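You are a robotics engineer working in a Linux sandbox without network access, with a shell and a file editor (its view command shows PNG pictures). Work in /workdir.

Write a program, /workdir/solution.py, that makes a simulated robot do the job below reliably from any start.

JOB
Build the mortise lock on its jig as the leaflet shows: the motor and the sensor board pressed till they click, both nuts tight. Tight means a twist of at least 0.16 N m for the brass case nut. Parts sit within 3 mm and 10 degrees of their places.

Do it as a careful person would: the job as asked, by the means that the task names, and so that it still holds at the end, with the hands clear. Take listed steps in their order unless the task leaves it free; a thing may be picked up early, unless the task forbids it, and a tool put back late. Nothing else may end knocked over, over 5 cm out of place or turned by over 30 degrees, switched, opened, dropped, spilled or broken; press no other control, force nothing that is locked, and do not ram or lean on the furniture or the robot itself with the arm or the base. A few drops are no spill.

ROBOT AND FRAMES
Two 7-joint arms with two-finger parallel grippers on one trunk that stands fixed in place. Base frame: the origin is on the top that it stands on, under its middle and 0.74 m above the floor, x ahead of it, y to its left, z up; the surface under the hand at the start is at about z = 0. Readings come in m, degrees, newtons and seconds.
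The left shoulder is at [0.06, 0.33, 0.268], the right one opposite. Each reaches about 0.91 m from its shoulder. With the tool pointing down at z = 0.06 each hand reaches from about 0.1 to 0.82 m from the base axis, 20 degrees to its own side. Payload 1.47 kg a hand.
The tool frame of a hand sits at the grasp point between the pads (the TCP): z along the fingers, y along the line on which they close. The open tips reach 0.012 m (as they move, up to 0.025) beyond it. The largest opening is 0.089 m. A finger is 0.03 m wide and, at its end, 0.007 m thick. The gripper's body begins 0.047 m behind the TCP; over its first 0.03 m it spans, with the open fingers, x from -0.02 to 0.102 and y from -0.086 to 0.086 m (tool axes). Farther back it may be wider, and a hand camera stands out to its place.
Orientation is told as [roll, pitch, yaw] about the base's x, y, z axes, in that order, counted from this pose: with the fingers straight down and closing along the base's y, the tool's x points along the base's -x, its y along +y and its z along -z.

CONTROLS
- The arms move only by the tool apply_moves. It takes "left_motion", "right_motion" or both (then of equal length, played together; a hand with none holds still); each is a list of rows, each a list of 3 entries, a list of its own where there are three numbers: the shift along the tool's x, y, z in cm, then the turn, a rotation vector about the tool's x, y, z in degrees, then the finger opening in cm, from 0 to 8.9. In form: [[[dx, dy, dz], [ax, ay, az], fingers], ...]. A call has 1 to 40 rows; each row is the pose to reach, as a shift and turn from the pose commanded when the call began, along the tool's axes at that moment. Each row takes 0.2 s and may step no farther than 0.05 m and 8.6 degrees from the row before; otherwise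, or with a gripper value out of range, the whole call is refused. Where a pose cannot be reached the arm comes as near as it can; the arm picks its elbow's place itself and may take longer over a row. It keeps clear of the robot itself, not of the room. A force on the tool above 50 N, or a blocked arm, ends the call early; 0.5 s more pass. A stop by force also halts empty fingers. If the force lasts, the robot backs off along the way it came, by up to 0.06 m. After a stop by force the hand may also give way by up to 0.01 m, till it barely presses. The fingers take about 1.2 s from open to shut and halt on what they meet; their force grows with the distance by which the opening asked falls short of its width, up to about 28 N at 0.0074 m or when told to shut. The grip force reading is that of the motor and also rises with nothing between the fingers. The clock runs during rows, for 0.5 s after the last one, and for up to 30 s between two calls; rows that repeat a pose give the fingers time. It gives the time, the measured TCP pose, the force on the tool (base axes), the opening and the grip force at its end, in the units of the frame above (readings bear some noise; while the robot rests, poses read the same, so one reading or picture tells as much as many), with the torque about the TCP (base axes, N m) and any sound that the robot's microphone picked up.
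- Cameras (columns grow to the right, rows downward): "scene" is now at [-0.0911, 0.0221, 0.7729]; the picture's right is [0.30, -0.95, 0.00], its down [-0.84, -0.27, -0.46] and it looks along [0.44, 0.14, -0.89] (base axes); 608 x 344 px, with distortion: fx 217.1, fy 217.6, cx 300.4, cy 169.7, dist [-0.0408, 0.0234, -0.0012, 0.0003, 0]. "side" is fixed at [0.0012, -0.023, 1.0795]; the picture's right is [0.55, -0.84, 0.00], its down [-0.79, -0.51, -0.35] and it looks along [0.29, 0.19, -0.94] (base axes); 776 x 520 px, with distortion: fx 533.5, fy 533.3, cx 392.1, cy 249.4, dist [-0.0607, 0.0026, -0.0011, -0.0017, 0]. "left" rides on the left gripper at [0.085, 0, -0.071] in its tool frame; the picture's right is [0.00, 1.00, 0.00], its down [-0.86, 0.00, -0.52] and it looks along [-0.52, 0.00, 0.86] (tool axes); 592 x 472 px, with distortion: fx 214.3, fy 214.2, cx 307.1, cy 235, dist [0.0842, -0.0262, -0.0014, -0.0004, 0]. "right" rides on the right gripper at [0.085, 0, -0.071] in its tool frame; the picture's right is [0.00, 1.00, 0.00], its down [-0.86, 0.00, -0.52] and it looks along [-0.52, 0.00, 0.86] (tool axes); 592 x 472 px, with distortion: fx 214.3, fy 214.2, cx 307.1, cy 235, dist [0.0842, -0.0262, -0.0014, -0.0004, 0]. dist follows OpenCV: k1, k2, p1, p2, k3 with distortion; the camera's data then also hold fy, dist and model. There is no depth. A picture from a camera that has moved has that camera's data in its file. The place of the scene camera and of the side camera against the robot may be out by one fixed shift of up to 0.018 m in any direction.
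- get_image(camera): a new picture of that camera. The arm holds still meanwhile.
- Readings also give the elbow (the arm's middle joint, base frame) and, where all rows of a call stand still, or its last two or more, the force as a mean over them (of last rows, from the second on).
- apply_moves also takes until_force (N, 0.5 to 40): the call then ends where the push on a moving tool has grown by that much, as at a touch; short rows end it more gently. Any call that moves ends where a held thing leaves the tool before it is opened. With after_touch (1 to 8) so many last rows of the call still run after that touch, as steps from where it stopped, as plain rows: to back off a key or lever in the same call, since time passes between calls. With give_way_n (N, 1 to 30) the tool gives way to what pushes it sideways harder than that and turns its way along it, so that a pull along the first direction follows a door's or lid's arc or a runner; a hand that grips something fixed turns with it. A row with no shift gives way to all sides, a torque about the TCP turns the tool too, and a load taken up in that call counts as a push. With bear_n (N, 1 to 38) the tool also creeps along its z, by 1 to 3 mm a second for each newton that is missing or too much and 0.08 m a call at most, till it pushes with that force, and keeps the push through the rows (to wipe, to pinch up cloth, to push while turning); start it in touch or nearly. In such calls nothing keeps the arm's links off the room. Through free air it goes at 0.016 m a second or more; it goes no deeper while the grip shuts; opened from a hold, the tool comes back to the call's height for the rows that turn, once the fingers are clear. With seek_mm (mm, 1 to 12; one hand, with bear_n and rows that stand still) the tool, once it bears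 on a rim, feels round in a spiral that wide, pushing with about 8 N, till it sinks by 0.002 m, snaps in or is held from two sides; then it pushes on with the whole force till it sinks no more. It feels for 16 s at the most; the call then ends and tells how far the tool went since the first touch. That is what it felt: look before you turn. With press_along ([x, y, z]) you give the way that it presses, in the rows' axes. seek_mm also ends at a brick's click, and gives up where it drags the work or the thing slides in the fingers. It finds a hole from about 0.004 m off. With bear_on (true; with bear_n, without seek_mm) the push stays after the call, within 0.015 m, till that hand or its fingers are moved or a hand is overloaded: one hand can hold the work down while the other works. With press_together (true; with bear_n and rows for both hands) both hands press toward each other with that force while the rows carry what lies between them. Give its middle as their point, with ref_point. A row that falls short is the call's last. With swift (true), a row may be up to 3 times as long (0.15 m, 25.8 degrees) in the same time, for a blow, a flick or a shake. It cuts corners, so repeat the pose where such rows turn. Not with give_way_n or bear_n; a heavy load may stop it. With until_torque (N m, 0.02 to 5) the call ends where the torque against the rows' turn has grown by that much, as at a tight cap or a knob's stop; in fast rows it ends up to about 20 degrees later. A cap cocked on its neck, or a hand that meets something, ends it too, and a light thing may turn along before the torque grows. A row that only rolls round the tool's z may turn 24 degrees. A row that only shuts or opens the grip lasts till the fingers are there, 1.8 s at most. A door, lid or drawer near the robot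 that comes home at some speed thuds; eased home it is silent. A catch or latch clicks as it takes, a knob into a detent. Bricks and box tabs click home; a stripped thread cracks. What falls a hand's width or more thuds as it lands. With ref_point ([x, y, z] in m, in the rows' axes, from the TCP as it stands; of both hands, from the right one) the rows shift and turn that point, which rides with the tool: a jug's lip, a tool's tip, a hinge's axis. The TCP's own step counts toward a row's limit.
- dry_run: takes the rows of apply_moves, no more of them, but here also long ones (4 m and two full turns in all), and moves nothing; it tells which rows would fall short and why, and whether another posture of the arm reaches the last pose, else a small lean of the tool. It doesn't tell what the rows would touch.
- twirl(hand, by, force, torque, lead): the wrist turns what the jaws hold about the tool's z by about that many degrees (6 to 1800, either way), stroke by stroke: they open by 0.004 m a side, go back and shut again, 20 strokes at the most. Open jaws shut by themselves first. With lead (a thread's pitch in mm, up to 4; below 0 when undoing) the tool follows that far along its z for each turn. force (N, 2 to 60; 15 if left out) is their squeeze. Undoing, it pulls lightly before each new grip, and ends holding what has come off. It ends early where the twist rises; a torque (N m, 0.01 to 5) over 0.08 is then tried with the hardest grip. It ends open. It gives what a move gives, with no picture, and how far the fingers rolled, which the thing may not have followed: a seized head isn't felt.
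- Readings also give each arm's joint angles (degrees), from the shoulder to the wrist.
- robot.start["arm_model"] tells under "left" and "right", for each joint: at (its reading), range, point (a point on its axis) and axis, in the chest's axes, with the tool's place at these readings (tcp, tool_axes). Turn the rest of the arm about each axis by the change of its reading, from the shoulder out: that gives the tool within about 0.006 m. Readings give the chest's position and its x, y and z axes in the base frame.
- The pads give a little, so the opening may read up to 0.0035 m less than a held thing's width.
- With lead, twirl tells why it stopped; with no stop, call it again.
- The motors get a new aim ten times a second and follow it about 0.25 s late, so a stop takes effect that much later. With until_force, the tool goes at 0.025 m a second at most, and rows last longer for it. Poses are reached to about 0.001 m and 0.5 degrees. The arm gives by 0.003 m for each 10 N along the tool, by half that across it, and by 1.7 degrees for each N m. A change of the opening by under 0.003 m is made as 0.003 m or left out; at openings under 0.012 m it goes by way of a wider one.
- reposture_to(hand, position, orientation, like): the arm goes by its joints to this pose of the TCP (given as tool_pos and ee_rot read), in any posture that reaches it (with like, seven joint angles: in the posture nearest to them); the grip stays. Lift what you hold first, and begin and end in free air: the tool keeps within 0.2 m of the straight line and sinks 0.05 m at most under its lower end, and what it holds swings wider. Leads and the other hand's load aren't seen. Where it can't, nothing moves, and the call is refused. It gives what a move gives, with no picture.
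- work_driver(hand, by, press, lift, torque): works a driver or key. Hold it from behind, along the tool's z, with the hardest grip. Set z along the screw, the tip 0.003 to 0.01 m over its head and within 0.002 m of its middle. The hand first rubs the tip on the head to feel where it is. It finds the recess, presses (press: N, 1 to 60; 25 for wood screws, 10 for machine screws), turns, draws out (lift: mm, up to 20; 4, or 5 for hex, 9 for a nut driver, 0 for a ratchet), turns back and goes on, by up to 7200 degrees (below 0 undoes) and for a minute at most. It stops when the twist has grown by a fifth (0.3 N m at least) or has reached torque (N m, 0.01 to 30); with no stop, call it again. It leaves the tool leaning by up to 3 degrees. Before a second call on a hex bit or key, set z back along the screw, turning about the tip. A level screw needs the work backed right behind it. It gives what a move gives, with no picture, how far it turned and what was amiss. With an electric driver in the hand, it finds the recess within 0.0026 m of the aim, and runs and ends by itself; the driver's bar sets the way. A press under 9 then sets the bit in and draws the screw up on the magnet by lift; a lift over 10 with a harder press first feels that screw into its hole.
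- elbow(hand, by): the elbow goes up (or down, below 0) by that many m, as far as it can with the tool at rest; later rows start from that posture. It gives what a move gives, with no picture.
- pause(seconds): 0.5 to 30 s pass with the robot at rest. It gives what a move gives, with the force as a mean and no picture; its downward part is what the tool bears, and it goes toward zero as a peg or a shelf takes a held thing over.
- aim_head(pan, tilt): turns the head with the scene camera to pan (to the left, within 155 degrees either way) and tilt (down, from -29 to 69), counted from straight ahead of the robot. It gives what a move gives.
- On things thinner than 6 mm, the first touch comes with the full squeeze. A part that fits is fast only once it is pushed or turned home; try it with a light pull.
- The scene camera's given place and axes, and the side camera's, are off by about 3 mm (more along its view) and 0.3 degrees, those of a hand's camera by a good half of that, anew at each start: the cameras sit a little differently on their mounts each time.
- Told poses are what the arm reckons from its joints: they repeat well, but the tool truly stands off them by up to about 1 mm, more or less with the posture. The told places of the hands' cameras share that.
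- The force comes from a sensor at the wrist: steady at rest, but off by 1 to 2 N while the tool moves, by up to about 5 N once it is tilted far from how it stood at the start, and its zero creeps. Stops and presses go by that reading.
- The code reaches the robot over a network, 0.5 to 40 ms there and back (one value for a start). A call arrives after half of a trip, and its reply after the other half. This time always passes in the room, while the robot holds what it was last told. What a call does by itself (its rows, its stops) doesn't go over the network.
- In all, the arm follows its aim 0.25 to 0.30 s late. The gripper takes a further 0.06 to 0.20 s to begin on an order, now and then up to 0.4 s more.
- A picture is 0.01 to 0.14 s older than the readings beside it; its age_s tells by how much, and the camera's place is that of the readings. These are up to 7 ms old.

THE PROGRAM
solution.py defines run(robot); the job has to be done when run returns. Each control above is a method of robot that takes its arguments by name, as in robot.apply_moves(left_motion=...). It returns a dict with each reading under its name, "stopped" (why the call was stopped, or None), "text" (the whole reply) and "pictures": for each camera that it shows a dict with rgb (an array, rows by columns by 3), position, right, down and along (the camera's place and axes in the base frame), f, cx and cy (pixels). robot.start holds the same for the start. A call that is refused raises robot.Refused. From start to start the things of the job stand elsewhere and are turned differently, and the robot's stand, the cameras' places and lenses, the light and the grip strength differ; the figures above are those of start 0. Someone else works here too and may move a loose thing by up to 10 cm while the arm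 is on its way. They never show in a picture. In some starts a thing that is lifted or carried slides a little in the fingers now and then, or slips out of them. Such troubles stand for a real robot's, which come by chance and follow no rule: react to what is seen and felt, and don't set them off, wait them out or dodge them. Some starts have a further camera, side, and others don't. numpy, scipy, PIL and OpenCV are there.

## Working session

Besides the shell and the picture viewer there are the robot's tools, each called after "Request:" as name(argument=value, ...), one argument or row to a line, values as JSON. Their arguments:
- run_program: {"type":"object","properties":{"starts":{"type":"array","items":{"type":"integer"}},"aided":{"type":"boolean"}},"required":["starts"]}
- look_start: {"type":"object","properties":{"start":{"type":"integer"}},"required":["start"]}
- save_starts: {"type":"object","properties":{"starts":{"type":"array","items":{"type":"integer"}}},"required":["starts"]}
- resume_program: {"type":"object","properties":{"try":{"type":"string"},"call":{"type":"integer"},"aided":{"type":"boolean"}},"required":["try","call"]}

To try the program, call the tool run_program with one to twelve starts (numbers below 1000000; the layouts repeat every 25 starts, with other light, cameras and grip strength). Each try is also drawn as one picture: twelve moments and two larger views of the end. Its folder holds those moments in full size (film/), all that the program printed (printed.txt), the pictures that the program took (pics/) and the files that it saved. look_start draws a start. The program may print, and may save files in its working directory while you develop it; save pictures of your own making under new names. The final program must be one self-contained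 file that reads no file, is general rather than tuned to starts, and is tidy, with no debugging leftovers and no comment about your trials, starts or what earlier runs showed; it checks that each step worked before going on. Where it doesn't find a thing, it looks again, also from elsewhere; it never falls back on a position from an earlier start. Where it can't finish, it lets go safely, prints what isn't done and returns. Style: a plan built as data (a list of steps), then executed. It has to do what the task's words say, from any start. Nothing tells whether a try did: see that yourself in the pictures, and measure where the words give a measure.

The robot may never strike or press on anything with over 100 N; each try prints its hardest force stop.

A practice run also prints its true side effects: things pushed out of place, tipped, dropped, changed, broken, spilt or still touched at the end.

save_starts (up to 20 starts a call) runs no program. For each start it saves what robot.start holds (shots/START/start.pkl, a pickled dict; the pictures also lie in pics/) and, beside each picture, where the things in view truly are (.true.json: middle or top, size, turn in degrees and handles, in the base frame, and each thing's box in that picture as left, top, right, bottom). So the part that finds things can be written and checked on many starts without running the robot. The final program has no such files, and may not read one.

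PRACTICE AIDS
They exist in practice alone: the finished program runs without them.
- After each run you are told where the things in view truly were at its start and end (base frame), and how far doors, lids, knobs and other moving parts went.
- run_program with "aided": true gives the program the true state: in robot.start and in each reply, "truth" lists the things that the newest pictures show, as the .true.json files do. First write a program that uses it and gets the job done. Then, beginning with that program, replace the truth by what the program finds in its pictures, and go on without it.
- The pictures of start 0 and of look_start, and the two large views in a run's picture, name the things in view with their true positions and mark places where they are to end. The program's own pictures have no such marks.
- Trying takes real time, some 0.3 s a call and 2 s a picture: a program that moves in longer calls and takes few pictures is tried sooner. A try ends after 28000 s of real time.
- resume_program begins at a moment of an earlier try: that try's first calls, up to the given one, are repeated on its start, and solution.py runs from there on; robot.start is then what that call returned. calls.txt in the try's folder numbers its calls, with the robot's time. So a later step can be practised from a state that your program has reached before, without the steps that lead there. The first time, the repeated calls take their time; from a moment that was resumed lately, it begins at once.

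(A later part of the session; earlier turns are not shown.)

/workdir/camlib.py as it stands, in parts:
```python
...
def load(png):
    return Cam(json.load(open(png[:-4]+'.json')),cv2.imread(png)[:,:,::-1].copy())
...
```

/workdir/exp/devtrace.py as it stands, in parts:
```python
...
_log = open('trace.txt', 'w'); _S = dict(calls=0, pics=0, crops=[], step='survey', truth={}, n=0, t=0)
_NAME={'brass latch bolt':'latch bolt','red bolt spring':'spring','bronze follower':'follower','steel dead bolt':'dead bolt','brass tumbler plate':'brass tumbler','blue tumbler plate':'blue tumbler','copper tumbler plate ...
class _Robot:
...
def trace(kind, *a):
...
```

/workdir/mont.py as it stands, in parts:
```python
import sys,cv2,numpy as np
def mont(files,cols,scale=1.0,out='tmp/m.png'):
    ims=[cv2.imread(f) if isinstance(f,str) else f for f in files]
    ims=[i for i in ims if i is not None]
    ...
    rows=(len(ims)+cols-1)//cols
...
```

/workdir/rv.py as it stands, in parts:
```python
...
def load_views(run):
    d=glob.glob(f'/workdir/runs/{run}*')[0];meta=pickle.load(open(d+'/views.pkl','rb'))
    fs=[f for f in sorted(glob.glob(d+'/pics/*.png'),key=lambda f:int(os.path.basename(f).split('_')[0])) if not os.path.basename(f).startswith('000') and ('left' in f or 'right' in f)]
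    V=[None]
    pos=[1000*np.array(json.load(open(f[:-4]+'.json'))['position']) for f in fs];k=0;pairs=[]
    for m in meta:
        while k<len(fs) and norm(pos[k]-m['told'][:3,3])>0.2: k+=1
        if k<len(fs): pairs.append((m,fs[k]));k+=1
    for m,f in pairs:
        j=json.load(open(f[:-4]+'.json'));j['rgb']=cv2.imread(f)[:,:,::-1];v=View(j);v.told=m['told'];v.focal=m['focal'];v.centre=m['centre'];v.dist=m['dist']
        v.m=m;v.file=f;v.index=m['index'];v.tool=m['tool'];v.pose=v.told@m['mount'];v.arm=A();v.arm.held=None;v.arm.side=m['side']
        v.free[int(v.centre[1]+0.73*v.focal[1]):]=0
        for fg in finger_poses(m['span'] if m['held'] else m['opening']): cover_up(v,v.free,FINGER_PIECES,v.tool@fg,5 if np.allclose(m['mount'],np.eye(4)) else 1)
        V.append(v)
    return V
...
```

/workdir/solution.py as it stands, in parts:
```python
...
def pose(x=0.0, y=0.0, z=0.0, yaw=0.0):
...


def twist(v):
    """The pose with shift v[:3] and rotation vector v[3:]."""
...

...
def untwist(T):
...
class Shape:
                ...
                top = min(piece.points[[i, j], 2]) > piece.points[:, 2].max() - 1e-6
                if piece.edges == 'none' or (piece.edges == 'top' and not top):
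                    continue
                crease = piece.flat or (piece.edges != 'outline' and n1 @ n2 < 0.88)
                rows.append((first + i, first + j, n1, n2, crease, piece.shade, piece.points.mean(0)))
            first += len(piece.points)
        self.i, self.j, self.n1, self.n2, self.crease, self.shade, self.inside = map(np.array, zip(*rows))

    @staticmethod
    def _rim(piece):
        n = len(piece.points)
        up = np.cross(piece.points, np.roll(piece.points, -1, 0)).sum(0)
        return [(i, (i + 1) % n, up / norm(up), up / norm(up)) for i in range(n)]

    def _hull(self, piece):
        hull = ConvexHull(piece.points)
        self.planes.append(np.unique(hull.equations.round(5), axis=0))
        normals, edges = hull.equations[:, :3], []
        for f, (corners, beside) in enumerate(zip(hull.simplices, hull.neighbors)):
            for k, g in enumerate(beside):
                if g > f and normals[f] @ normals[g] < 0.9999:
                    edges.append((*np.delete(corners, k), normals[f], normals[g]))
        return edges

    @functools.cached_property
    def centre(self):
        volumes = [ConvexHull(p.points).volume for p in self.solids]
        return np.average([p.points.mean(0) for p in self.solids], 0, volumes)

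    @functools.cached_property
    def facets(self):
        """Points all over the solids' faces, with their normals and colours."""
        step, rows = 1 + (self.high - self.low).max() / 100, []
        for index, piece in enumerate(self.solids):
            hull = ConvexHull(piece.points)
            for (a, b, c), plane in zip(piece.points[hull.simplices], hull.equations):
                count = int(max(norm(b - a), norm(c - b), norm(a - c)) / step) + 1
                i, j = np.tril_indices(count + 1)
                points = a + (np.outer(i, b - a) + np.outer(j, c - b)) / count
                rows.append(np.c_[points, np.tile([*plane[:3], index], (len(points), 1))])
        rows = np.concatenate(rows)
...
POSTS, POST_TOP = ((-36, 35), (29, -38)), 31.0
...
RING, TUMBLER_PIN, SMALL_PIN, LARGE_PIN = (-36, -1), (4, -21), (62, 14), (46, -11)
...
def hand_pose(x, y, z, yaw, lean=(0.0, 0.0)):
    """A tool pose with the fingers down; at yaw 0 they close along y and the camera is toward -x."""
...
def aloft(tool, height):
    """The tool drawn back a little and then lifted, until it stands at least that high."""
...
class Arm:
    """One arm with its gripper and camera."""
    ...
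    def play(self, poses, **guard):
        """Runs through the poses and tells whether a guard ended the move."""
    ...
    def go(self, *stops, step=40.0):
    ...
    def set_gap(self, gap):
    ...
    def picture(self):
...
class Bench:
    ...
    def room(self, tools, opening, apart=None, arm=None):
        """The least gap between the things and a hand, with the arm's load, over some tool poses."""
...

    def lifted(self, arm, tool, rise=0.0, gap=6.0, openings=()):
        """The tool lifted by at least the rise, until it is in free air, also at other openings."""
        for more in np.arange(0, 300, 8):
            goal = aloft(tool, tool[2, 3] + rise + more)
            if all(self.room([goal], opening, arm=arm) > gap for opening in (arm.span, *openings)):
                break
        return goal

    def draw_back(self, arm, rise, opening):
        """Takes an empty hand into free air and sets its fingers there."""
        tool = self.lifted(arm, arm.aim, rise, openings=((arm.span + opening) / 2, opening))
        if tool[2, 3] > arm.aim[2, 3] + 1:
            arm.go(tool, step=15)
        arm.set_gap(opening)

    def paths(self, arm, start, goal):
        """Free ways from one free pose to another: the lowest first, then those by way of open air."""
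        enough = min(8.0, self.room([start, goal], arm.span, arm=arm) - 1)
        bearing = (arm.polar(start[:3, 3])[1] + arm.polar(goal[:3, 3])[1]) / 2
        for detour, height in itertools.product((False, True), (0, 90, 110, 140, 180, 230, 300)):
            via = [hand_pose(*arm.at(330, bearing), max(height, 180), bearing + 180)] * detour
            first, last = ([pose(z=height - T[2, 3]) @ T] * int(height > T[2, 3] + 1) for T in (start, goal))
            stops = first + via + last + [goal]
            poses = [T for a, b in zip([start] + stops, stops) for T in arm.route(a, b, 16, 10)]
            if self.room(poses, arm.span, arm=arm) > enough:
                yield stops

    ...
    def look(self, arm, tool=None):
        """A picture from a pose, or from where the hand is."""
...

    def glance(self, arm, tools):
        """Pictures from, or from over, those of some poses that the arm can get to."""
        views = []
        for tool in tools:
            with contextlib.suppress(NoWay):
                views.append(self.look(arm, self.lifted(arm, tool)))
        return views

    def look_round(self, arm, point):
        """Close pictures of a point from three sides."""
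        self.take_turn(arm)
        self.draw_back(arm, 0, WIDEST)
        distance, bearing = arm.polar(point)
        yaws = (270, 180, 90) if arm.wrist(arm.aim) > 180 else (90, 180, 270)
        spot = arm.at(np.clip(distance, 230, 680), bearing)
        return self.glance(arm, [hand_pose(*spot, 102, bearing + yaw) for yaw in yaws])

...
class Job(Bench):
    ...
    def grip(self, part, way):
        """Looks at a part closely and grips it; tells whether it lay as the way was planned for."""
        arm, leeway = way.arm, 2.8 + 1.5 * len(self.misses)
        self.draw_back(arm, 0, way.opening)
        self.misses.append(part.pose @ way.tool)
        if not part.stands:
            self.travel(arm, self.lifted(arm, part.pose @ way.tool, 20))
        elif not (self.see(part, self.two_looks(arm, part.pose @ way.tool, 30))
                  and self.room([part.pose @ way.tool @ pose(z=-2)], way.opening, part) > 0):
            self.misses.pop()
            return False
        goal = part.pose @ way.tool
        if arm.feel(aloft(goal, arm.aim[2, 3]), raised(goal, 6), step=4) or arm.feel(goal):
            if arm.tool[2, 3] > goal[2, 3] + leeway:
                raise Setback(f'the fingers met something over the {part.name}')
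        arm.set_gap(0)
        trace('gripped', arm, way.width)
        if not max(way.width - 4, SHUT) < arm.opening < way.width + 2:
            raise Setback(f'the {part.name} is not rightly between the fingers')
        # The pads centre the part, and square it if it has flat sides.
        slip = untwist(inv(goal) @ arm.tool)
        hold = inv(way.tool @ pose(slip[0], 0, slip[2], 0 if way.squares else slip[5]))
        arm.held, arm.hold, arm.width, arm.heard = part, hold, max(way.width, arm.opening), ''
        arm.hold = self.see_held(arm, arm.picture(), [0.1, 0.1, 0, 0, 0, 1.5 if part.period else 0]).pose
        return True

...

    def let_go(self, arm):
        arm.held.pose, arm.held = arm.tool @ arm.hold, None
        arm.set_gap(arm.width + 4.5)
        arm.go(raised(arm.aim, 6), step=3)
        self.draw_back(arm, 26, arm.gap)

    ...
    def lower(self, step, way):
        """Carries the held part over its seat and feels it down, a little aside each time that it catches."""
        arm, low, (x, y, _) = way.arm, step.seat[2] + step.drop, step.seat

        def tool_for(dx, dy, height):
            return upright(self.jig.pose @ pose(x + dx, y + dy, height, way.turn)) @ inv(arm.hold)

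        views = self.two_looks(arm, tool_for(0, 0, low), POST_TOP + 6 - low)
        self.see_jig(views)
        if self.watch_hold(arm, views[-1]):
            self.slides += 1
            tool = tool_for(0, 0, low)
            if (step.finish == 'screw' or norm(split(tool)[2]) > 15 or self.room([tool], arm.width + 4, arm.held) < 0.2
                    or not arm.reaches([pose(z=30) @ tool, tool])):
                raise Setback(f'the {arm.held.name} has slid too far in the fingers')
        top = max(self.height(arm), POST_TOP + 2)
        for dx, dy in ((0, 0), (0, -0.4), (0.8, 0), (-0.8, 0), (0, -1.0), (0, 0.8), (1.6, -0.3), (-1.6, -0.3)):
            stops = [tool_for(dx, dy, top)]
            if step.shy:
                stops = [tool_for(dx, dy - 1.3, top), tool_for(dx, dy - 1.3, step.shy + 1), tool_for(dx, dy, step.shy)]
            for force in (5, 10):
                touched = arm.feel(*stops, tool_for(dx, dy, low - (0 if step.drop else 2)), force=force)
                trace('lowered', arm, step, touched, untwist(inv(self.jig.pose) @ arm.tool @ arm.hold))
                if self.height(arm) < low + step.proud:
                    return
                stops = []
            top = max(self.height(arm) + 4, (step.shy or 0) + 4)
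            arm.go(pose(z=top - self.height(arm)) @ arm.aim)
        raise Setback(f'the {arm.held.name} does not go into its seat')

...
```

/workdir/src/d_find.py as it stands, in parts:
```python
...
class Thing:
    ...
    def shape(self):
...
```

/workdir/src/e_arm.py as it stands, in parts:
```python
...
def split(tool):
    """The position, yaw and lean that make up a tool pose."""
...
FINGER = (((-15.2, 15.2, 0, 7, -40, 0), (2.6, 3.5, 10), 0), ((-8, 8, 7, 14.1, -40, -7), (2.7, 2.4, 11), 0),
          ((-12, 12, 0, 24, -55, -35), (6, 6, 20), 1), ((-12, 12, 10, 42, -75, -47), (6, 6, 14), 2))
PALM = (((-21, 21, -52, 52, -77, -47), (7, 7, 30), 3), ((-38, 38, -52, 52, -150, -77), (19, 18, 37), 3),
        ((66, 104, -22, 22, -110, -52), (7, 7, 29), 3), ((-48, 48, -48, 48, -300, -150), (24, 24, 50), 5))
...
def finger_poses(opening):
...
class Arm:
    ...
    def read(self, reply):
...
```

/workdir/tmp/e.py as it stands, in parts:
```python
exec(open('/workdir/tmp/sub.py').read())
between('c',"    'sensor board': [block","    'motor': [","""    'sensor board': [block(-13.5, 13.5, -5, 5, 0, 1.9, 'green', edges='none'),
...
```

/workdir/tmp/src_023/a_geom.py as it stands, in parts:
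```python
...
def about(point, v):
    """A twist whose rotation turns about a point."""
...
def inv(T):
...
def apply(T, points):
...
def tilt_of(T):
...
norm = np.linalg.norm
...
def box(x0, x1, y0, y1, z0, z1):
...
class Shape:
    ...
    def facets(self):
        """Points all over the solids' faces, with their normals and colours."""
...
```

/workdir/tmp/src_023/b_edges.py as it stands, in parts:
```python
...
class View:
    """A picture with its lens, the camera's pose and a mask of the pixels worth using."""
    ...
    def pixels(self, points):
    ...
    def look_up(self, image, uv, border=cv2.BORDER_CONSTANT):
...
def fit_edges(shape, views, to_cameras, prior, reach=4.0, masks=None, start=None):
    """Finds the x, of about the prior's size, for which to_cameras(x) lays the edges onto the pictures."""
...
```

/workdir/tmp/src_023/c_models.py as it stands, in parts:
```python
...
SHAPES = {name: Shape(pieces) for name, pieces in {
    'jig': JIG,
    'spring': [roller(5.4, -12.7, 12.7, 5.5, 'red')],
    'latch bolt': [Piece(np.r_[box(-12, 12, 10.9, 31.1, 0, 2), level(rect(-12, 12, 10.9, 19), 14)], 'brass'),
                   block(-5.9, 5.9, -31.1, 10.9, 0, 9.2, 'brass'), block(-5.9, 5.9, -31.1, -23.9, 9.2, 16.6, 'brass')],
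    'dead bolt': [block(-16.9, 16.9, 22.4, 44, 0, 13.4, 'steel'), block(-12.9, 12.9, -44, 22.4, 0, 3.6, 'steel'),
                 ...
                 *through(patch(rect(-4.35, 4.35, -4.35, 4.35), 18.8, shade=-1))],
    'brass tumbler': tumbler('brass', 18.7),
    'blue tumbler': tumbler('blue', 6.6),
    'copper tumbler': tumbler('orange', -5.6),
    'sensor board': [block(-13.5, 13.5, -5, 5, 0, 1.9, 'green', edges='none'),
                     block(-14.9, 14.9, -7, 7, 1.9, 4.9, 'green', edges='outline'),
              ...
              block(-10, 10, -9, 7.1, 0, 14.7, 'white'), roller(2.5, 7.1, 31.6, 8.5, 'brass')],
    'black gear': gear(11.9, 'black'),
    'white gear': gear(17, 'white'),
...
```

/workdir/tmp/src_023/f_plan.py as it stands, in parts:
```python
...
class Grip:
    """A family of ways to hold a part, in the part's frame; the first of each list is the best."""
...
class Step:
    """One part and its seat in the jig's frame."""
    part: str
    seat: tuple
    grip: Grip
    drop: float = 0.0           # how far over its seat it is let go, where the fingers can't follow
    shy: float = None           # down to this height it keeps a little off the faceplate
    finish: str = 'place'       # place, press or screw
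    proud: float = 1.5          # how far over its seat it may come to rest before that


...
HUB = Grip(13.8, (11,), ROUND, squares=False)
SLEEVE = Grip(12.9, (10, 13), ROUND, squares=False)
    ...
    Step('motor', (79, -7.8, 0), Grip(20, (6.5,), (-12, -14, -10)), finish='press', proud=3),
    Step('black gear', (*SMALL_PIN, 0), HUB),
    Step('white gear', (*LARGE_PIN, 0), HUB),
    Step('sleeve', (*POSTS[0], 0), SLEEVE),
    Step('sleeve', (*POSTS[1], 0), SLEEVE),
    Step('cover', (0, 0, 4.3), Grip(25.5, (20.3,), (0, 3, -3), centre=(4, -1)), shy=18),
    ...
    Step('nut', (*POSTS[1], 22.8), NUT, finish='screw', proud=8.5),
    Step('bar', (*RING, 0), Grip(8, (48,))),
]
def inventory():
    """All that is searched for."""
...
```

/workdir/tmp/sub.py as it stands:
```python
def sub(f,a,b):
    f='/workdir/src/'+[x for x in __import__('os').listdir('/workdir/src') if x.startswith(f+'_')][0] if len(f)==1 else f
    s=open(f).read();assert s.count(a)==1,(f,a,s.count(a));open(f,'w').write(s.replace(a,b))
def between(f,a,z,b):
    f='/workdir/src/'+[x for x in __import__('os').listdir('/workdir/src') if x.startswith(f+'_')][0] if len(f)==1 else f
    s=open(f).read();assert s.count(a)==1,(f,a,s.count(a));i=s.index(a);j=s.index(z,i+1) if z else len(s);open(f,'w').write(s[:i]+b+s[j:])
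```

```bash
cd /workdir && cat > tmp/slides.py <<'E'
import re,glob,sys,numpy as np
n=0
for f in sorted(glob.glob('/workdir/runs/0[12][0-9]_start*/trace.txt')):
    L=open(f).read().replace('np.float64','').split('\n');part='';first=None
    for i,l in enumerate(L):
        if '=====' in l: part=re.sub(r'.*===== \d+ (.*) \d+ cpu.*',r'\1',l)
        if ' held m' in l and 'err' in l:
            e=np.array([float(x) for x in re.findall(r'-?\d+\.?\d*',l.split('err')[1])])
            prev=L[i-1]
            if 'gripped' in prev: first=e;continue
            n+=1
            if first is not None and first[4]<2 and (e[4]>=2 and e[4]<178 or abs(e[2])>1.3 or np.hypot(*e[:2])>2.2) and not (part=='spring' and abs(e[2])<1.3):
                print(f.split('/')[3],part,first,e,re.sub(r'\s+',' ',L[i+1])[-70:])
print(n)
E
python tmp/slides.py
```

```text
012_start1 dead bolt [-0.59 -1.7  -0.87  0.15  0.  ] [-12.7    1.09  -3.63  -1.91   2.  ]  -179.99 2.33] miss [ 1.18 0.21 -20.12 -0.24] F [-0.1 -0.3 0.5] w 34.0
012_start1 dead bolt [-9.57  5.07 -0.67 -0.15  0.  ] [-11.32  -0.71   0.42  -0.37   0.  ] 67.1 -179.8 1.4] miss [ 1.63 0.34 -23.2 0.31] F [ 0.2 -0.7 0.2] w 34.0
012_start1 dead bolt [-8.09  4.79 -1.09 -0.03  0.  ] [-9.32 -0.32 -1.17 -0.36  0.  ] .7 -179.5 1.1] miss [ 0.21 0.13 -23.93 -0.15] F [ 0.1 -0.6 0.5] w 34.0
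012_start1 dead bolt [-8.17  4.94 -0.88 -0.11  0.  ] [-9.61  0.1   0.27 -0.26  0.  ] 67.1 -180. 1.9] miss [ 1.14 -0.1 -22.99 0.24] F [-0.1 -0.1 0.5] w 34.0
012_start1 dead bolt [-8.66  4.54 -0.74  0.38  0.  ] [-10.18  -0.08  -0.35  -0.25   0.  ] .8 66.8 179.9 1.7] miss [ 1.3 0.07 -23.29 0.12] F [-0.5 0. 0.7] w 34.0
014_start1 motor [-1.24  0.15 -1.66  1.23  0.  ] [ 0.25  1.02 -1.66  1.35  0.  ] .2 48.7 -1. 0.22] miss [-0.54 0.25 -3.87 -0.11] F [0.9 0.2 0.3] w 20.0
016_start0 motor [ 0.17 -0.64 -1.59  0.33  0.  ] [ 0.76  0.24 -2.18  0.55  0.  ] .4 48.6 -1.2 0.41] miss [-0.74 0.12 -3.84 0.34] F [0.7 0.1 0.8] w 20.0
016_start2 dead bolt [-0.87 -0.8  -0.87 -0.48  0.  ] [ 1.55 -0.32 -2.97  0.25  0.  ]  45.9 0.1 2.71] miss [-0.83 0.02 -1.56 -0.1 ] F [-0.6 -0.6 0.5] w 34.0
016_start2 motor [-0.97 -1.51 -1.51 -0.02  0.  ] [ 0.94 -1.06 -2.17  0.01  0.  ] 90.5 46.3 0.1 0. ] miss [-0.91 0.04 -1.5 -0.31] F [0.8 0.2 0.6] w 20.0
016_start5 blue tumbler [-0.21 -1.08  0.49 -0.55  0.  ] [ 0.01 -0.25  1.62  0.31  3.  ] .2 -179.6 1.8] miss [ 0.06 -0.28 -0.07 -0.23] F [ 0.2 0.2 -0.4] w 22.1
018_start3 follower [-0.87  1.68 -1.82  0.27  0.  ] [-0.33 -0.77 -1.36  0.52  0.  ]  49.2 -88.4 0.61] miss [-0.11 0.63 -4.39 0.18] F [-0.2 0.2 0.1] w 24.8
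018_start3 motor [-0.57  1.53 -1.48  1.52  0.  ] [-1.2   0.93 -1.66  1.47  0.  ] 6.2 178.5 0.51] miss [-0.69 0.35 -1.56 -0.02] F [-0.3 -0.6 0.7] w 20.0
018_start4 motor [ 0.37  0.56 -1.11  0.4   0.  ] [ 0.41 -0.38 -1.42  0.25  0.  ]  47.4 0.4 1. ] miss [-0.44 -0.21 -2.25 -0.08] F [ 0.5 -0.9 1. ] w 20.1
018_start6 motor [ 0.43  0.35 -1.83 -1.33  0.  ] [ 0.88 -0.83 -1.86 -1.15  0.  ] 8 48.1 0.9 0.61] miss [-1.24 0.16 -3.37 0.01] F [ 0.7 0.7 -0.3] w 20.1
018_start7 motor [ 0.35  0.38 -2.03  1.75  0.  ] [ 1.45 -0.34 -2.3   1.23  0.  ] .2 48.5 -1.7 0.82] miss [-1.14 -0.07 -3.42 0.18] F [0.5 0. 0.2] w 20.1
018_start8 dead bolt [ 0.1  -1.84 -0.8   0.41  0.  ] [-0.5  -0.74  1.14 -0.14  4.  ] .6 48.9 -0.3 1.4] miss [ 0.37 0.26 -5.04 0.11] F [ 0.4 0. -1.3] w 34.0
018_start8 motor [-1.08 -1.07 -1.73 -0.82  0.  ] [ 0.93 -1.   -2.42 -0.53  0.  ] 1 50.9 1. 0.41] miss [ 0.22 -0.08 -6.25 -0.38] F [-0.2 0.6 0.2] w 20.0
021_start3 motor [-0.62  1.71 -0.12 -0.72  1.  ] [-0.72 -0.12 -1.57 -0.98  1.  ] [515 526s] slid? 0.50 -> 0.69 [-4.62 0.21 5.3 0.06 -3.64 0.08]
022_start1 latch bolt [-0.1  -0.99 -0.7  -0.21  0.  ] [-0.25  0.01  0.08 -0.31  3.  ] [152 162s] slid? 0.70 -> 0.76 px 1.1 [-0.07 0.1 0.33 -0. 2.85 -0.69]
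022_start1 dead bolt [-0.17 -1.47 -0.4  -0.1   0.  ] [-1.17 -0.3   1.59 -0.56  4.  ] [242 282s] slid? 0.58 -> 0.72 px 3.4 [ 0.01 0.07 1.32 -0. 3.4 -0.45]
023_start2 sleeve [ 8.0e-02  4.6e-01  0.0e+00 -8.3e+01  0.0e+00] [-74.04 -64.84  45.22 -91.   180.  ] [1196 1388s] slid? 0.52 -> 0.53 px 0.0 [ 0.02 -0.03 0.52 0. 4.41 0. ]
023_start2 cover [-1.6422e+02 -1.1310e+01  1.4000e-01  8.9540e+01  0.0000e+00] [-208.88  407.59   61.69  179.68    0.  ] 560 1900s] slid? 0.77 -> 0.78 px 0.3 [ 0.29 -0.18 -0.27 -0. 0.25 0.06]
023_start8 dead bolt [-0.67 -1.89 -0.21  0.11  0.  ] [ 1.28 -0.29 -1.63  0.25  0.  ] [450 522s] slid? 0.56 -> 0.62 px 0.6 [ 0.38 -0.01 0.49 -0. -2.2 0.01]
025_start1 white gear [-1.31e+00 -2.90e-01  1.00e-02 -1.64e+02  0.00e+00] [-2.31e+00  7.00e-02 -6.20e-01 -1.64e+02  0.00e+00] [497 546s] slid? 0.43 -> 0.45 px 0.5 [0.07 0.15 0.27 0. 0.12 0. ]
025_start11 bar [ 7.9000e-01 -5.0000e-02  0.0000e+00  1.7975e+02  1.0000e+00] [ 1.4000e-01 -1.1100e+00  8.4900e+00  1.7999e+02  0.0000e+00] [785 1174s] slid? 0.23 -> 0.66 px 7.7 [ 0.03 -0.2 8.09 0. -1.5 -0.28]
025_start25 motor [-0.13 -0.63 -0.55 -1.49  0.  ] [ 1.19 -0.85 -1.31 -1.32  0.  ] [539 600s] slid? 0.26 -> 0.69 px 1.3 [-0.03 -0.03 -1.15 0. 1.21 0.19]
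025_start30 blue tumbler [-1.59  1.3  -0.08  0.32  0.  ] [-0.37  1.15  1.13  0.37  2.  ] [372 401s] slid? 0.60 -> 0.72 px 1.1 [ 0.08 0.03 0.13 0. -3.17 0.09]
366
```

```bash
cd /workdir && cat py.sh; head -20 dev.py; cat > tmp/sl2.py <<'E'
from rv import *
import sys
NAME={'brass latch bolt':'latch bolt','red bolt spring':'spring','bronze follower':'follower','steel dead bolt':'dead bolt','brass tumbler plate':'brass tumbler','blue tumbler plate':'blue tumbler','copper tumbler plate':'copper tumbler','large white gear':'white gear','small black gear':'black gear','yellow spacer sleeve':'sleeve','mortise case cover':'cover','square handle bar':'bar','brass case nut':'nut','worm drive motor':'motor','bolt sensor board':'sensor board'}
TH={t.name:t for t in inventory()}
def held(shape,views,hold,prior,reach=4.0,start=None):
    middle=apply(hold,shape.middle)*[0,0,1];C=[inv(v.pose)@v.tool for v in views]
    fit=fit_edges(shape,views,lambda x:[c@about(middle,x)@hold for c in C],np.maximum(prior,1e-3),reach,start=start)
    fit.pose=about(middle,fit.x)@hold;return fit
def err(v,name,T):
    c=apply(T,SHAPES[name].middle);o=[(norm(c-1000*np.array(t['centre'])),c[2]-1000*t['centre'][2],t['tilt']) for t in v.m['truth'] if NAME.get(t['name'])==name]
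    return np.round(min(o)[1:],1) if o else None
out=[]
for run in sys.argv[1:]:
  for d in sorted(glob.glob(f'/workdir/runs/{run}_start*')):
    if not os.path.exists(d+'/views.pkl'): continue
    import rv
    g=glob.glob; glob.glob=lambda p,g=g,d=d:[d] if p.endswith('*') and 'pics' not in p else g(p)
    V=load_views('x')[1:]; glob.glob=g
    for i in range(1,len(V)-2):
        a,b,c=V[i:i+3]
        if a.m['held'] and V[i-1].m['held'] is None and b.m['held'] and c.m['held'] and norm((c.tool@c.m['hold'])[:2,3]-[304,170])<110 and tilt_of(c.tool@c.m['hold'])<20 and (c.tool@c.m['hold'])[2,3]>45:
            name=a.m['held'];sh=SHAPES[name];hold=b.m['hold'];spin=bool(TH[name].period)
            tight=[0.05,0.05,0.05,0,0.2,0.2*spin]
            fit=held(sh,[b,c],hold,tight)
            lever=apply(hold,sh.centre)[0]
            starts=[[0,0,z,0,p,0] for z in (0,2.5,5,8,11) for p in (0,-7,7)]
            S=[held(sh,[b,c],hold,[0.2,0.1,4,0,5,0.5*spin],5,x) for x in starts]
            slid=max(S,key=lambda f:f.match)
            px=norm(np.subtract(*[c.pixels(apply(c.tool@T,sh.facets[0])) for T in (hold,slid.pose)]),axis=1).mean()
            t0,t1=[held(sh,[a],T,tight,3).match for T in (fit.pose,slid.pose)]
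            sink=(apply(slid.pose,sh.centre)-apply(hold,sh.centre))[2]
            if px>1.6: print(d.split('/')[-1],name,c.index,f'now {fit.match:.2f}>{slid.match:.2f} then {t0:.2f}>{t1:.2f} px {px:.1f} z {slid.x[2]:.1f} pitch {slid.x[4]:.1f} sink {sink:.1f} lever {lever:.0f}',err(c,name,c.tool@hold),flush=True)
            out.append(px)
print(len(out))
E
(timeout 570 ./py.sh tmp/sl2.py 025 021 > tmp/o1.txt 2>&1 &  timeout 570 ./py.sh tmp/sl2.py 022 023 > tmp/o2.txt 2>&1; wait); cat tmp/o1.txt tmp/o2.txt
```

```text
#!/bin/bash
cd /workdir && PYTHONPATH=$PYTHONPATH:/workdir exec python "$@"
import glob,pickle
for f in sorted(glob.glob('/workdir/src/*.py')): exec(compile(open(f).read(),f,'exec'))
from mont import mont
JIG=SHAPES['jig']
TR=[]
def trace(*a): TR.append(a)
np.set_printoptions(precision=2,suppress=True,linewidth=200)
def draw(view,shape,T,scale=3,pad=25,sites=True,roi=None,size=None):
    C=inv(view.pose)@T
    s=Sites(view,shape,C,2.0,spacing=3.0)
    uv=view.project(apply(C,shape.points))
    x0,y0=np.maximum(uv.min(0)-pad,0).astype(int);x1,y1=np.minimum(uv.max(0)+pad,[view.width,view.height]).astype(int)
    if roi: x0,y0,x1,y1=roi
    if size: scale=size/max(x1-x0,y1-y0,1)
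    if x1-x0<2 or y1-y0<2: return np.zeros((10,10,3),np.uint8)
    im=cv2.resize(view.rgb[y0:y1,x0:x1,::-1].astype(np.uint8),None,fx=scale,fy=scale,interpolation=cv2.INTER_CUBIC)
    if sites:
        for p in s.uv:
            q=(p-[x0,y0]+0.5)*scale-0.5
            cv2.circle(im,(int(q[0]*16),int(q[1]*16)),16,(255,0,255),-1,cv2.LINE_AA,4)
025_start11 follower 55 now 0.44>0.61 then 0.60>0.56 px 1.7 z -0.6 pitch 2.6 sink -0.9 lever 6 [-0.5  0. ]
025_start11 bar 152 now 0.36>0.81 then 0.43>0.34 px 7.8 z 8.2 pitch -1.4 sink 8.2 lever -0 [8.5 0. ]
025_start25 motor 95 now 0.35>0.70 then 0.33>0.52 px 2.3 z -1.9 pitch 1.3 sink -1.8 lever -2 [-0.5  0. ]
025_start27 dead bolt 46 now 0.56>0.65 then 0.71>0.62 px 1.8 z 0.6 pitch -1.1 sink 0.8 lever 11 [-0.1  0. ]
025_start30 spring 32 now 0.13>0.92 then 0.51>0.50 px 1.9 z -1.8 pitch 3.3 sink -1.6 lever -4 [-0.6  1. ]
025_start30 sensor board 97 now 0.35>0.69 then 0.55>0.22 px 1.7 z -1.5 pitch -0.8 sink -1.4 lever 8 None
025_start30 cover 135 now 0.53>0.64 then 0.56>0.46 px 2.0 z 0.8 pitch 0.2 sink 0.8 lever -1 [1. 0.]
021_start3 latch bolt 51 now 0.48>0.56 then 0.59>0.46 px 2.6 z 0.2 pitch 5.9 sink 1.3 lever -11 [-0.3  0. ]
021_start3 sensor board 93 now 0.21>0.65 then 0.58>0.20 px 1.9 z -1.4 pitch -0.3 sink -1.4 lever 8 None
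117
022_start1 dead bolt 52 now 0.53>0.76 then 0.65>0.36 px 3.4 z 1.4 pitch 3.4 sink 2.1 lever -12 [2.4 4. ]
022_start5 spring 32 now 0.33>0.84 then 0.75>0.25 px 1.7 z -1.6 pitch 3.4 sink -1.4 lever -4 [0.4 1. ]
022_start5 cover 123 now 0.66>0.76 then 0.69>0.57 px 2.0 z -0.1 pitch 0.2 sink -0.1 lever -0 [-0.3  0. ]
023_start4 black gear 149 now 0.23>0.47 then 0.29>0.35 px 2.3 z -2.5 pitch -6.0 sink -1.9 lever 6 [-2.  2.]
023_start7 follower 69 now 0.40>0.71 then 0.69>0.40 px 1.9 z -1.4 pitch -0.1 sink -1.4 lever -3 [-0.7  2. ]
112
```

```bash
cd /workdir && python - <<'E'
exec(open('/workdir/tmp/sub.py').read())
between('h','    @staticmethod\n    def see_held','    def let_go(','''    @staticmethod
    def see_held(arm, views, prior, reach=4.0, start=None):
        """Fits the held part's pose in the tool's frame; the prior is given in the tool's axes."""
        middle, cameras = apply(arm.hold, arm.held.shape.middle) * [0, 0, 1], [inv(v.pose) @ v.tool for v in views]
        fit = fit_edges(arm.held.shape, views, lambda x: [C @ about(middle, x) @ arm.hold for C in cameras],
                        np.maximum(prior, 1e-3), reach, start=start)
        fit.pose = about(middle, fit.x) @ arm.hold
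        trace('held', arm, views[-1], fit, start)
        return fit

    def watch_hold(self, arm, views):
        """Measures the held part anew; tells whether it has slid down in the fingers."""
        shape, view, spin = arm.held.shape, views[-1], bool(arm.held.period)
        fit = self.see_held(arm, views, [0.05, 0.05, 0.05, 0, 0.2, 0.2 * spin])
        starts = [[0, 0, z, 0, pitch, 0] for z in (0, 2.5, 5, 8, 11) for pitch in (0, -7, 7)]
        slid = max((self.see_held(arm, views, [0.2, 0.1, 4, 0, 5, 0.5 * spin], 5, x) for x in starts),
                   key=lambda f: f.match)
        before, after = (view.pixels(apply(view.tool @ T, shape.facets[0])) for T in (arm.hold, slid.pose))
        sunk = (apply(slid.pose, shape.centre) - apply(arm.hold, shape.centre))[2]
        trace('slid', arm, fit, slid, norm(after - before, axis=1).mean())
        sure = slid.match > fit.match + 0.12 and norm(after - before, axis=1).mean() > 2.5 and sunk > 1
        arm.hold = slid.pose if sure and self.slides < 3 else fit.pose
        return arm.hold is slid.pose

''')
sub('h',"self.see_held(arm, arm.picture(), [","self.see_held(arm, [arm.picture()], [")
sub('h',"self.watch_hold(arm, views[-1])","self.watch_hold(arm, views)")
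sub('f',"    proud: float = 1.5 ","    proud: float = 2.3 ")
sub('f',"""    Step('black gear', (*SMALL_PIN, 0), HUB),
    Step('white gear', (*LARGE_PIN, 0), HUB),
    Step('sleeve', (*POSTS[0], 0), SLEEVE),
    Step('sleeve', (*POSTS[1], 0), SLEEVE),""","""    Step('black gear', (*SMALL_PIN, 0), HUB, proud=5),
    Step('white gear', (*LARGE_PIN, 0), HUB, proud=5),
    Step('sleeve', (*POSTS[0], 0), SLEEVE, proud=5),
    Step('sleeve', (*POSTS[1], 0), SLEEVE, proud=5),""")
sub('f',"Grip(8, (48,))),","Grip(8, (48,)), proud=10),")
between('g','    def lifted(','    def draw_back(','''    def lifted(self, arm, tool, rise=0.0, gap=6.0, openings=()):
        """The tool lifted by at least the rise, until it is as free as it gets, also at other openings."""
        goals, gaps = [aloft(tool, tool[2, 3] + rise + more) for more in range(0, 300, 8)], []
        for goal in goals:
            gaps.append(min(self.room([goal], opening, arm=arm) for opening in (arm.span, *openings)))
            if gaps[-1] > gap:
                return goal
        return goals[np.argmax(np.array(gaps) > max(gaps) - 2)]

''')
sub('g',"""        enough = min(8.0, self.room([start, goal], arm.span, arm=arm) - 1)
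""","""        enough = min(8.0, self.room([start], arm.span, arm=arm) - 1, max(self.room([goal], arm.span, arm=arm) - 1, 0))
""")
between('g','    def glance(','    def look_round(','''    def glance(self, arm, tools):
        """Pictures from some poses, or from free ones over them or nearer the jig, as far as the arm gets there."""
        views = []
        for tool in tools:
            inward = np.array([300.0, 170.0]) - tool[:2, 3]
            shifts = (0,) if self.room([tool], arm.span, arm=arm) > 6 else (0, 40, 80)
            options = [self.lifted(arm, pose(*inward * shift / (norm(inward) + 1)) @ tool) for shift in shifts]
            with contextlib.suppress(NoWay):
                views.append(self.look(arm, min(options, key=lambda T: norm((T - tool)[:3, 3])
                                                + 500 * (self.room([T], arm.span, arm=arm) < 3))))
        return views

''')
E
cat > exp/hand.py <<'E'
exec(''.join(open(f).read() for f in sorted(__import__('glob').glob('/workdir/src/*.py'))))
def trace(*a): pass
import pickle
_old = run
def run(robot):
    R, L = Arm(robot, 'right'), Arm(robot, 'left'); out = []
    R.go(hand_pose(430, 0, 330, 180)); L.go(hand_pose(430, 450, 380, 90))
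    R.set_gap(30)
    R.go(hand_pose(430, 100, 190, -90, (90, 0)))
    L.go(hand_pose(430, 100, 370, 90))
    base = R.aim
    for gap, rolls in ((30, (0, 45, 90, 135, 180, 135, 90, 45, 0, -45, -90)), (0, (0,)), (60, (0,))):
        R.set_gap(gap)
        for roll in rolls:
            try:
                goal = base @ pose(yaw=roll); d = untwist(inv(R.aim) @ goal); n = 8
                R.play([R.aim @ twist(d * k / n) for k in list(range(1, n + 1)) + [n]])
                p = robot.get_image(camera='left')['pictures']['left']
                out.append((roll, R.tool, R.opening, p))
            except Exception as e: print(roll, e)
    pickle.dump(out, open('hand.pkl', 'wb'))
E
cp exp/hand.py solution.py; grep -n "0.0, 0.0\|Thing('bar'" src/f_plan.py | head -3
```

```text
128:            + [Thing('bar', 90, (42,), 8, on_tray, 'socket', roll=180), Thing('spring', 180, (6,), roll=7.5),
```

Request:
run_program(
  starts=[0],
  aided=true,
)

```text
start 0: the program ran to its end; ended at 55 s after 32 calls; force stops 0; side effects: none; picture: runs/026_start0/film.png
truly, at the start (base frame, m): brass latch bolt middle [0.507, 0.427, 0.009], turned -37.0 degrees; red bolt spring middle [0.443, 0.237, 0.006], turned -137.0 degrees; bronze follower middle [0.248, 0.515, 0.01], turned -23.0 degrees; steel dead bolt middle [0.369, 0.696, 0.009], turned 105.0 degrees; brass tumbler plate middle [0.402, 0.358, 0.018], turned -80.0 degrees; blue tumbler plate middle [0.393, 0.41, 0.018], turned -80.0 degrees; copper tumbler plate middle [0.384, 0.461, 0.018], turned -80.0 degrees; large white gear middle [0.228, -0.042, 0.008], turned -8.0 degrees; small black gear middle [0.427, -0.151, 0.008], turned 179.0 degrees; yellow spacer sleeve middle [0.384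, 0.642, 0.01], turned 157.0 degrees; yellow spacer sleeve middle [0.249, 0.409, 0.01], turned -5.0 degrees; mortise case cover middle [0.427, 0.021, 0.014], turned -97.0 degrees; square handle bar middle [0.379, 0.586, 0.04], turned -80.0 degrees; brass case nut middle [0.475, -0.119, 0.009], turned 1.0 degrees; brass case nut middle [0.36, -0.202, 0.009], turned -80.0 degrees; worm drive motor middle [0.147, -0.217, 0.008], turned -175.0 degrees
truly, at the end (base frame, m): brass latch bolt middle [0.507, 0.427, 0.009], turned -37.0 degrees; red bolt spring middle [0.443, 0.237, 0.006], turned -137.0 degrees; bronze follower middle [0.248, 0.515, 0.01], turned -23.0 degrees; steel dead bolt middle [0.369, 0.696, 0.009], turned 105.0 degrees; brass tumbler plate middle [0.402, 0.358, 0.018], turned -80.0 degrees; blue tumbler plate middle [0.393, 0.41, 0.018], turned -80.0 degrees; copper tumbler plate middle [0.384, 0.461, 0.018], turned -80.0 degrees; large white gear middle [0.228, -0.042, 0.008], turned -8.0 degrees; small black gear middle [0.427, -0.151, 0.008], turned 179.0 degrees; yellow spacer sleeve middle [0.384, 0.642, 0.01], turned 157.0 degrees; yellow spacer sleeve middle [0.249, 0.409, 0.01], turned -5.0 degrees; mortise case cover middle [0.427, 0.021, 0.014], turned -97.0 degrees; square handle bar middle [0.379, 0.586, 0.04], turned -80.0 degrees; brass case nut middle [0.475, -0.119, 0.009], turned 1.0 degrees; brass case nut middle [0.36, -0.202, 0.009], turned -80.0 degrees; worm drive motor middle [0.147, -0.217, 0.008], turned -175.0 degrees
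-90 the right arm did not get through: None
```

```bash
cd /workdir && cat > tmp/hv.py <<'E'
from dev import *
out=pickle.load(open('runs/026_start0/hand.pkl','rb'))
ims=[]
for k in (0,1,2,3,4,9,10,11):
    roll,tool,op,p=out[k];v=View(p);S=3
    # resample on the plane through the tool axis that faces the camera
    eye=v.pose[:3,3];z=tool[:3,2];side=np.cross(z,eye-tool[:3,3]);side/=norm(side)
    a=np.arange(-115,115,1/S)[:,None];b=np.arange(-215,35,1/S)[None]
    P=tool[:3,3]+a[...,None]*side+b[...,None]*z
    im=v.look_up(v.rgb,v.pixels(P))[:,:,::-1].astype(np.uint8).copy()
    im=np.clip(255*(im/255.)**0.7,0,255).astype(np.uint8)
    pieces=[(apply(tool@T,box(*bb)),) for T in finger_poses(op) for bb,_,_ in FINGER]+[(apply(tool,box(*bb)),) for bb,_,_ in PALM]
    n=np.cross(side,z)
    for (pts,) in pieces:
        r=pts-eye;q=eye+r*(((tool[:3,3]-eye)@n)/(r@n))[:,None]-tool[:3,3]
        uv=np.c_[(q@z+215)*S,(q@side+115)*S].astype(np.int32)
        cv2.polylines(im,[cv2.convexHull(uv)],True,(255,0,255),1,cv2.LINE_AA)
    cv2.putText(im,f'{roll} {op:.0f}',(5,20),0,0.7,(0,255,255),2);ims.append(im)
cv2.imwrite('tmp/hand_a.jpg',np.vstack([np.hstack(ims[0:2]),np.hstack(ims[2:4])]))
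cv2.imwrite('tmp/hand_b.jpg',np.vstack([np.hstack(ims[4:6]),np.hstack(ims[6:8])]))
E
./py.sh tmp/hv.py
```

```text
(no output)
```

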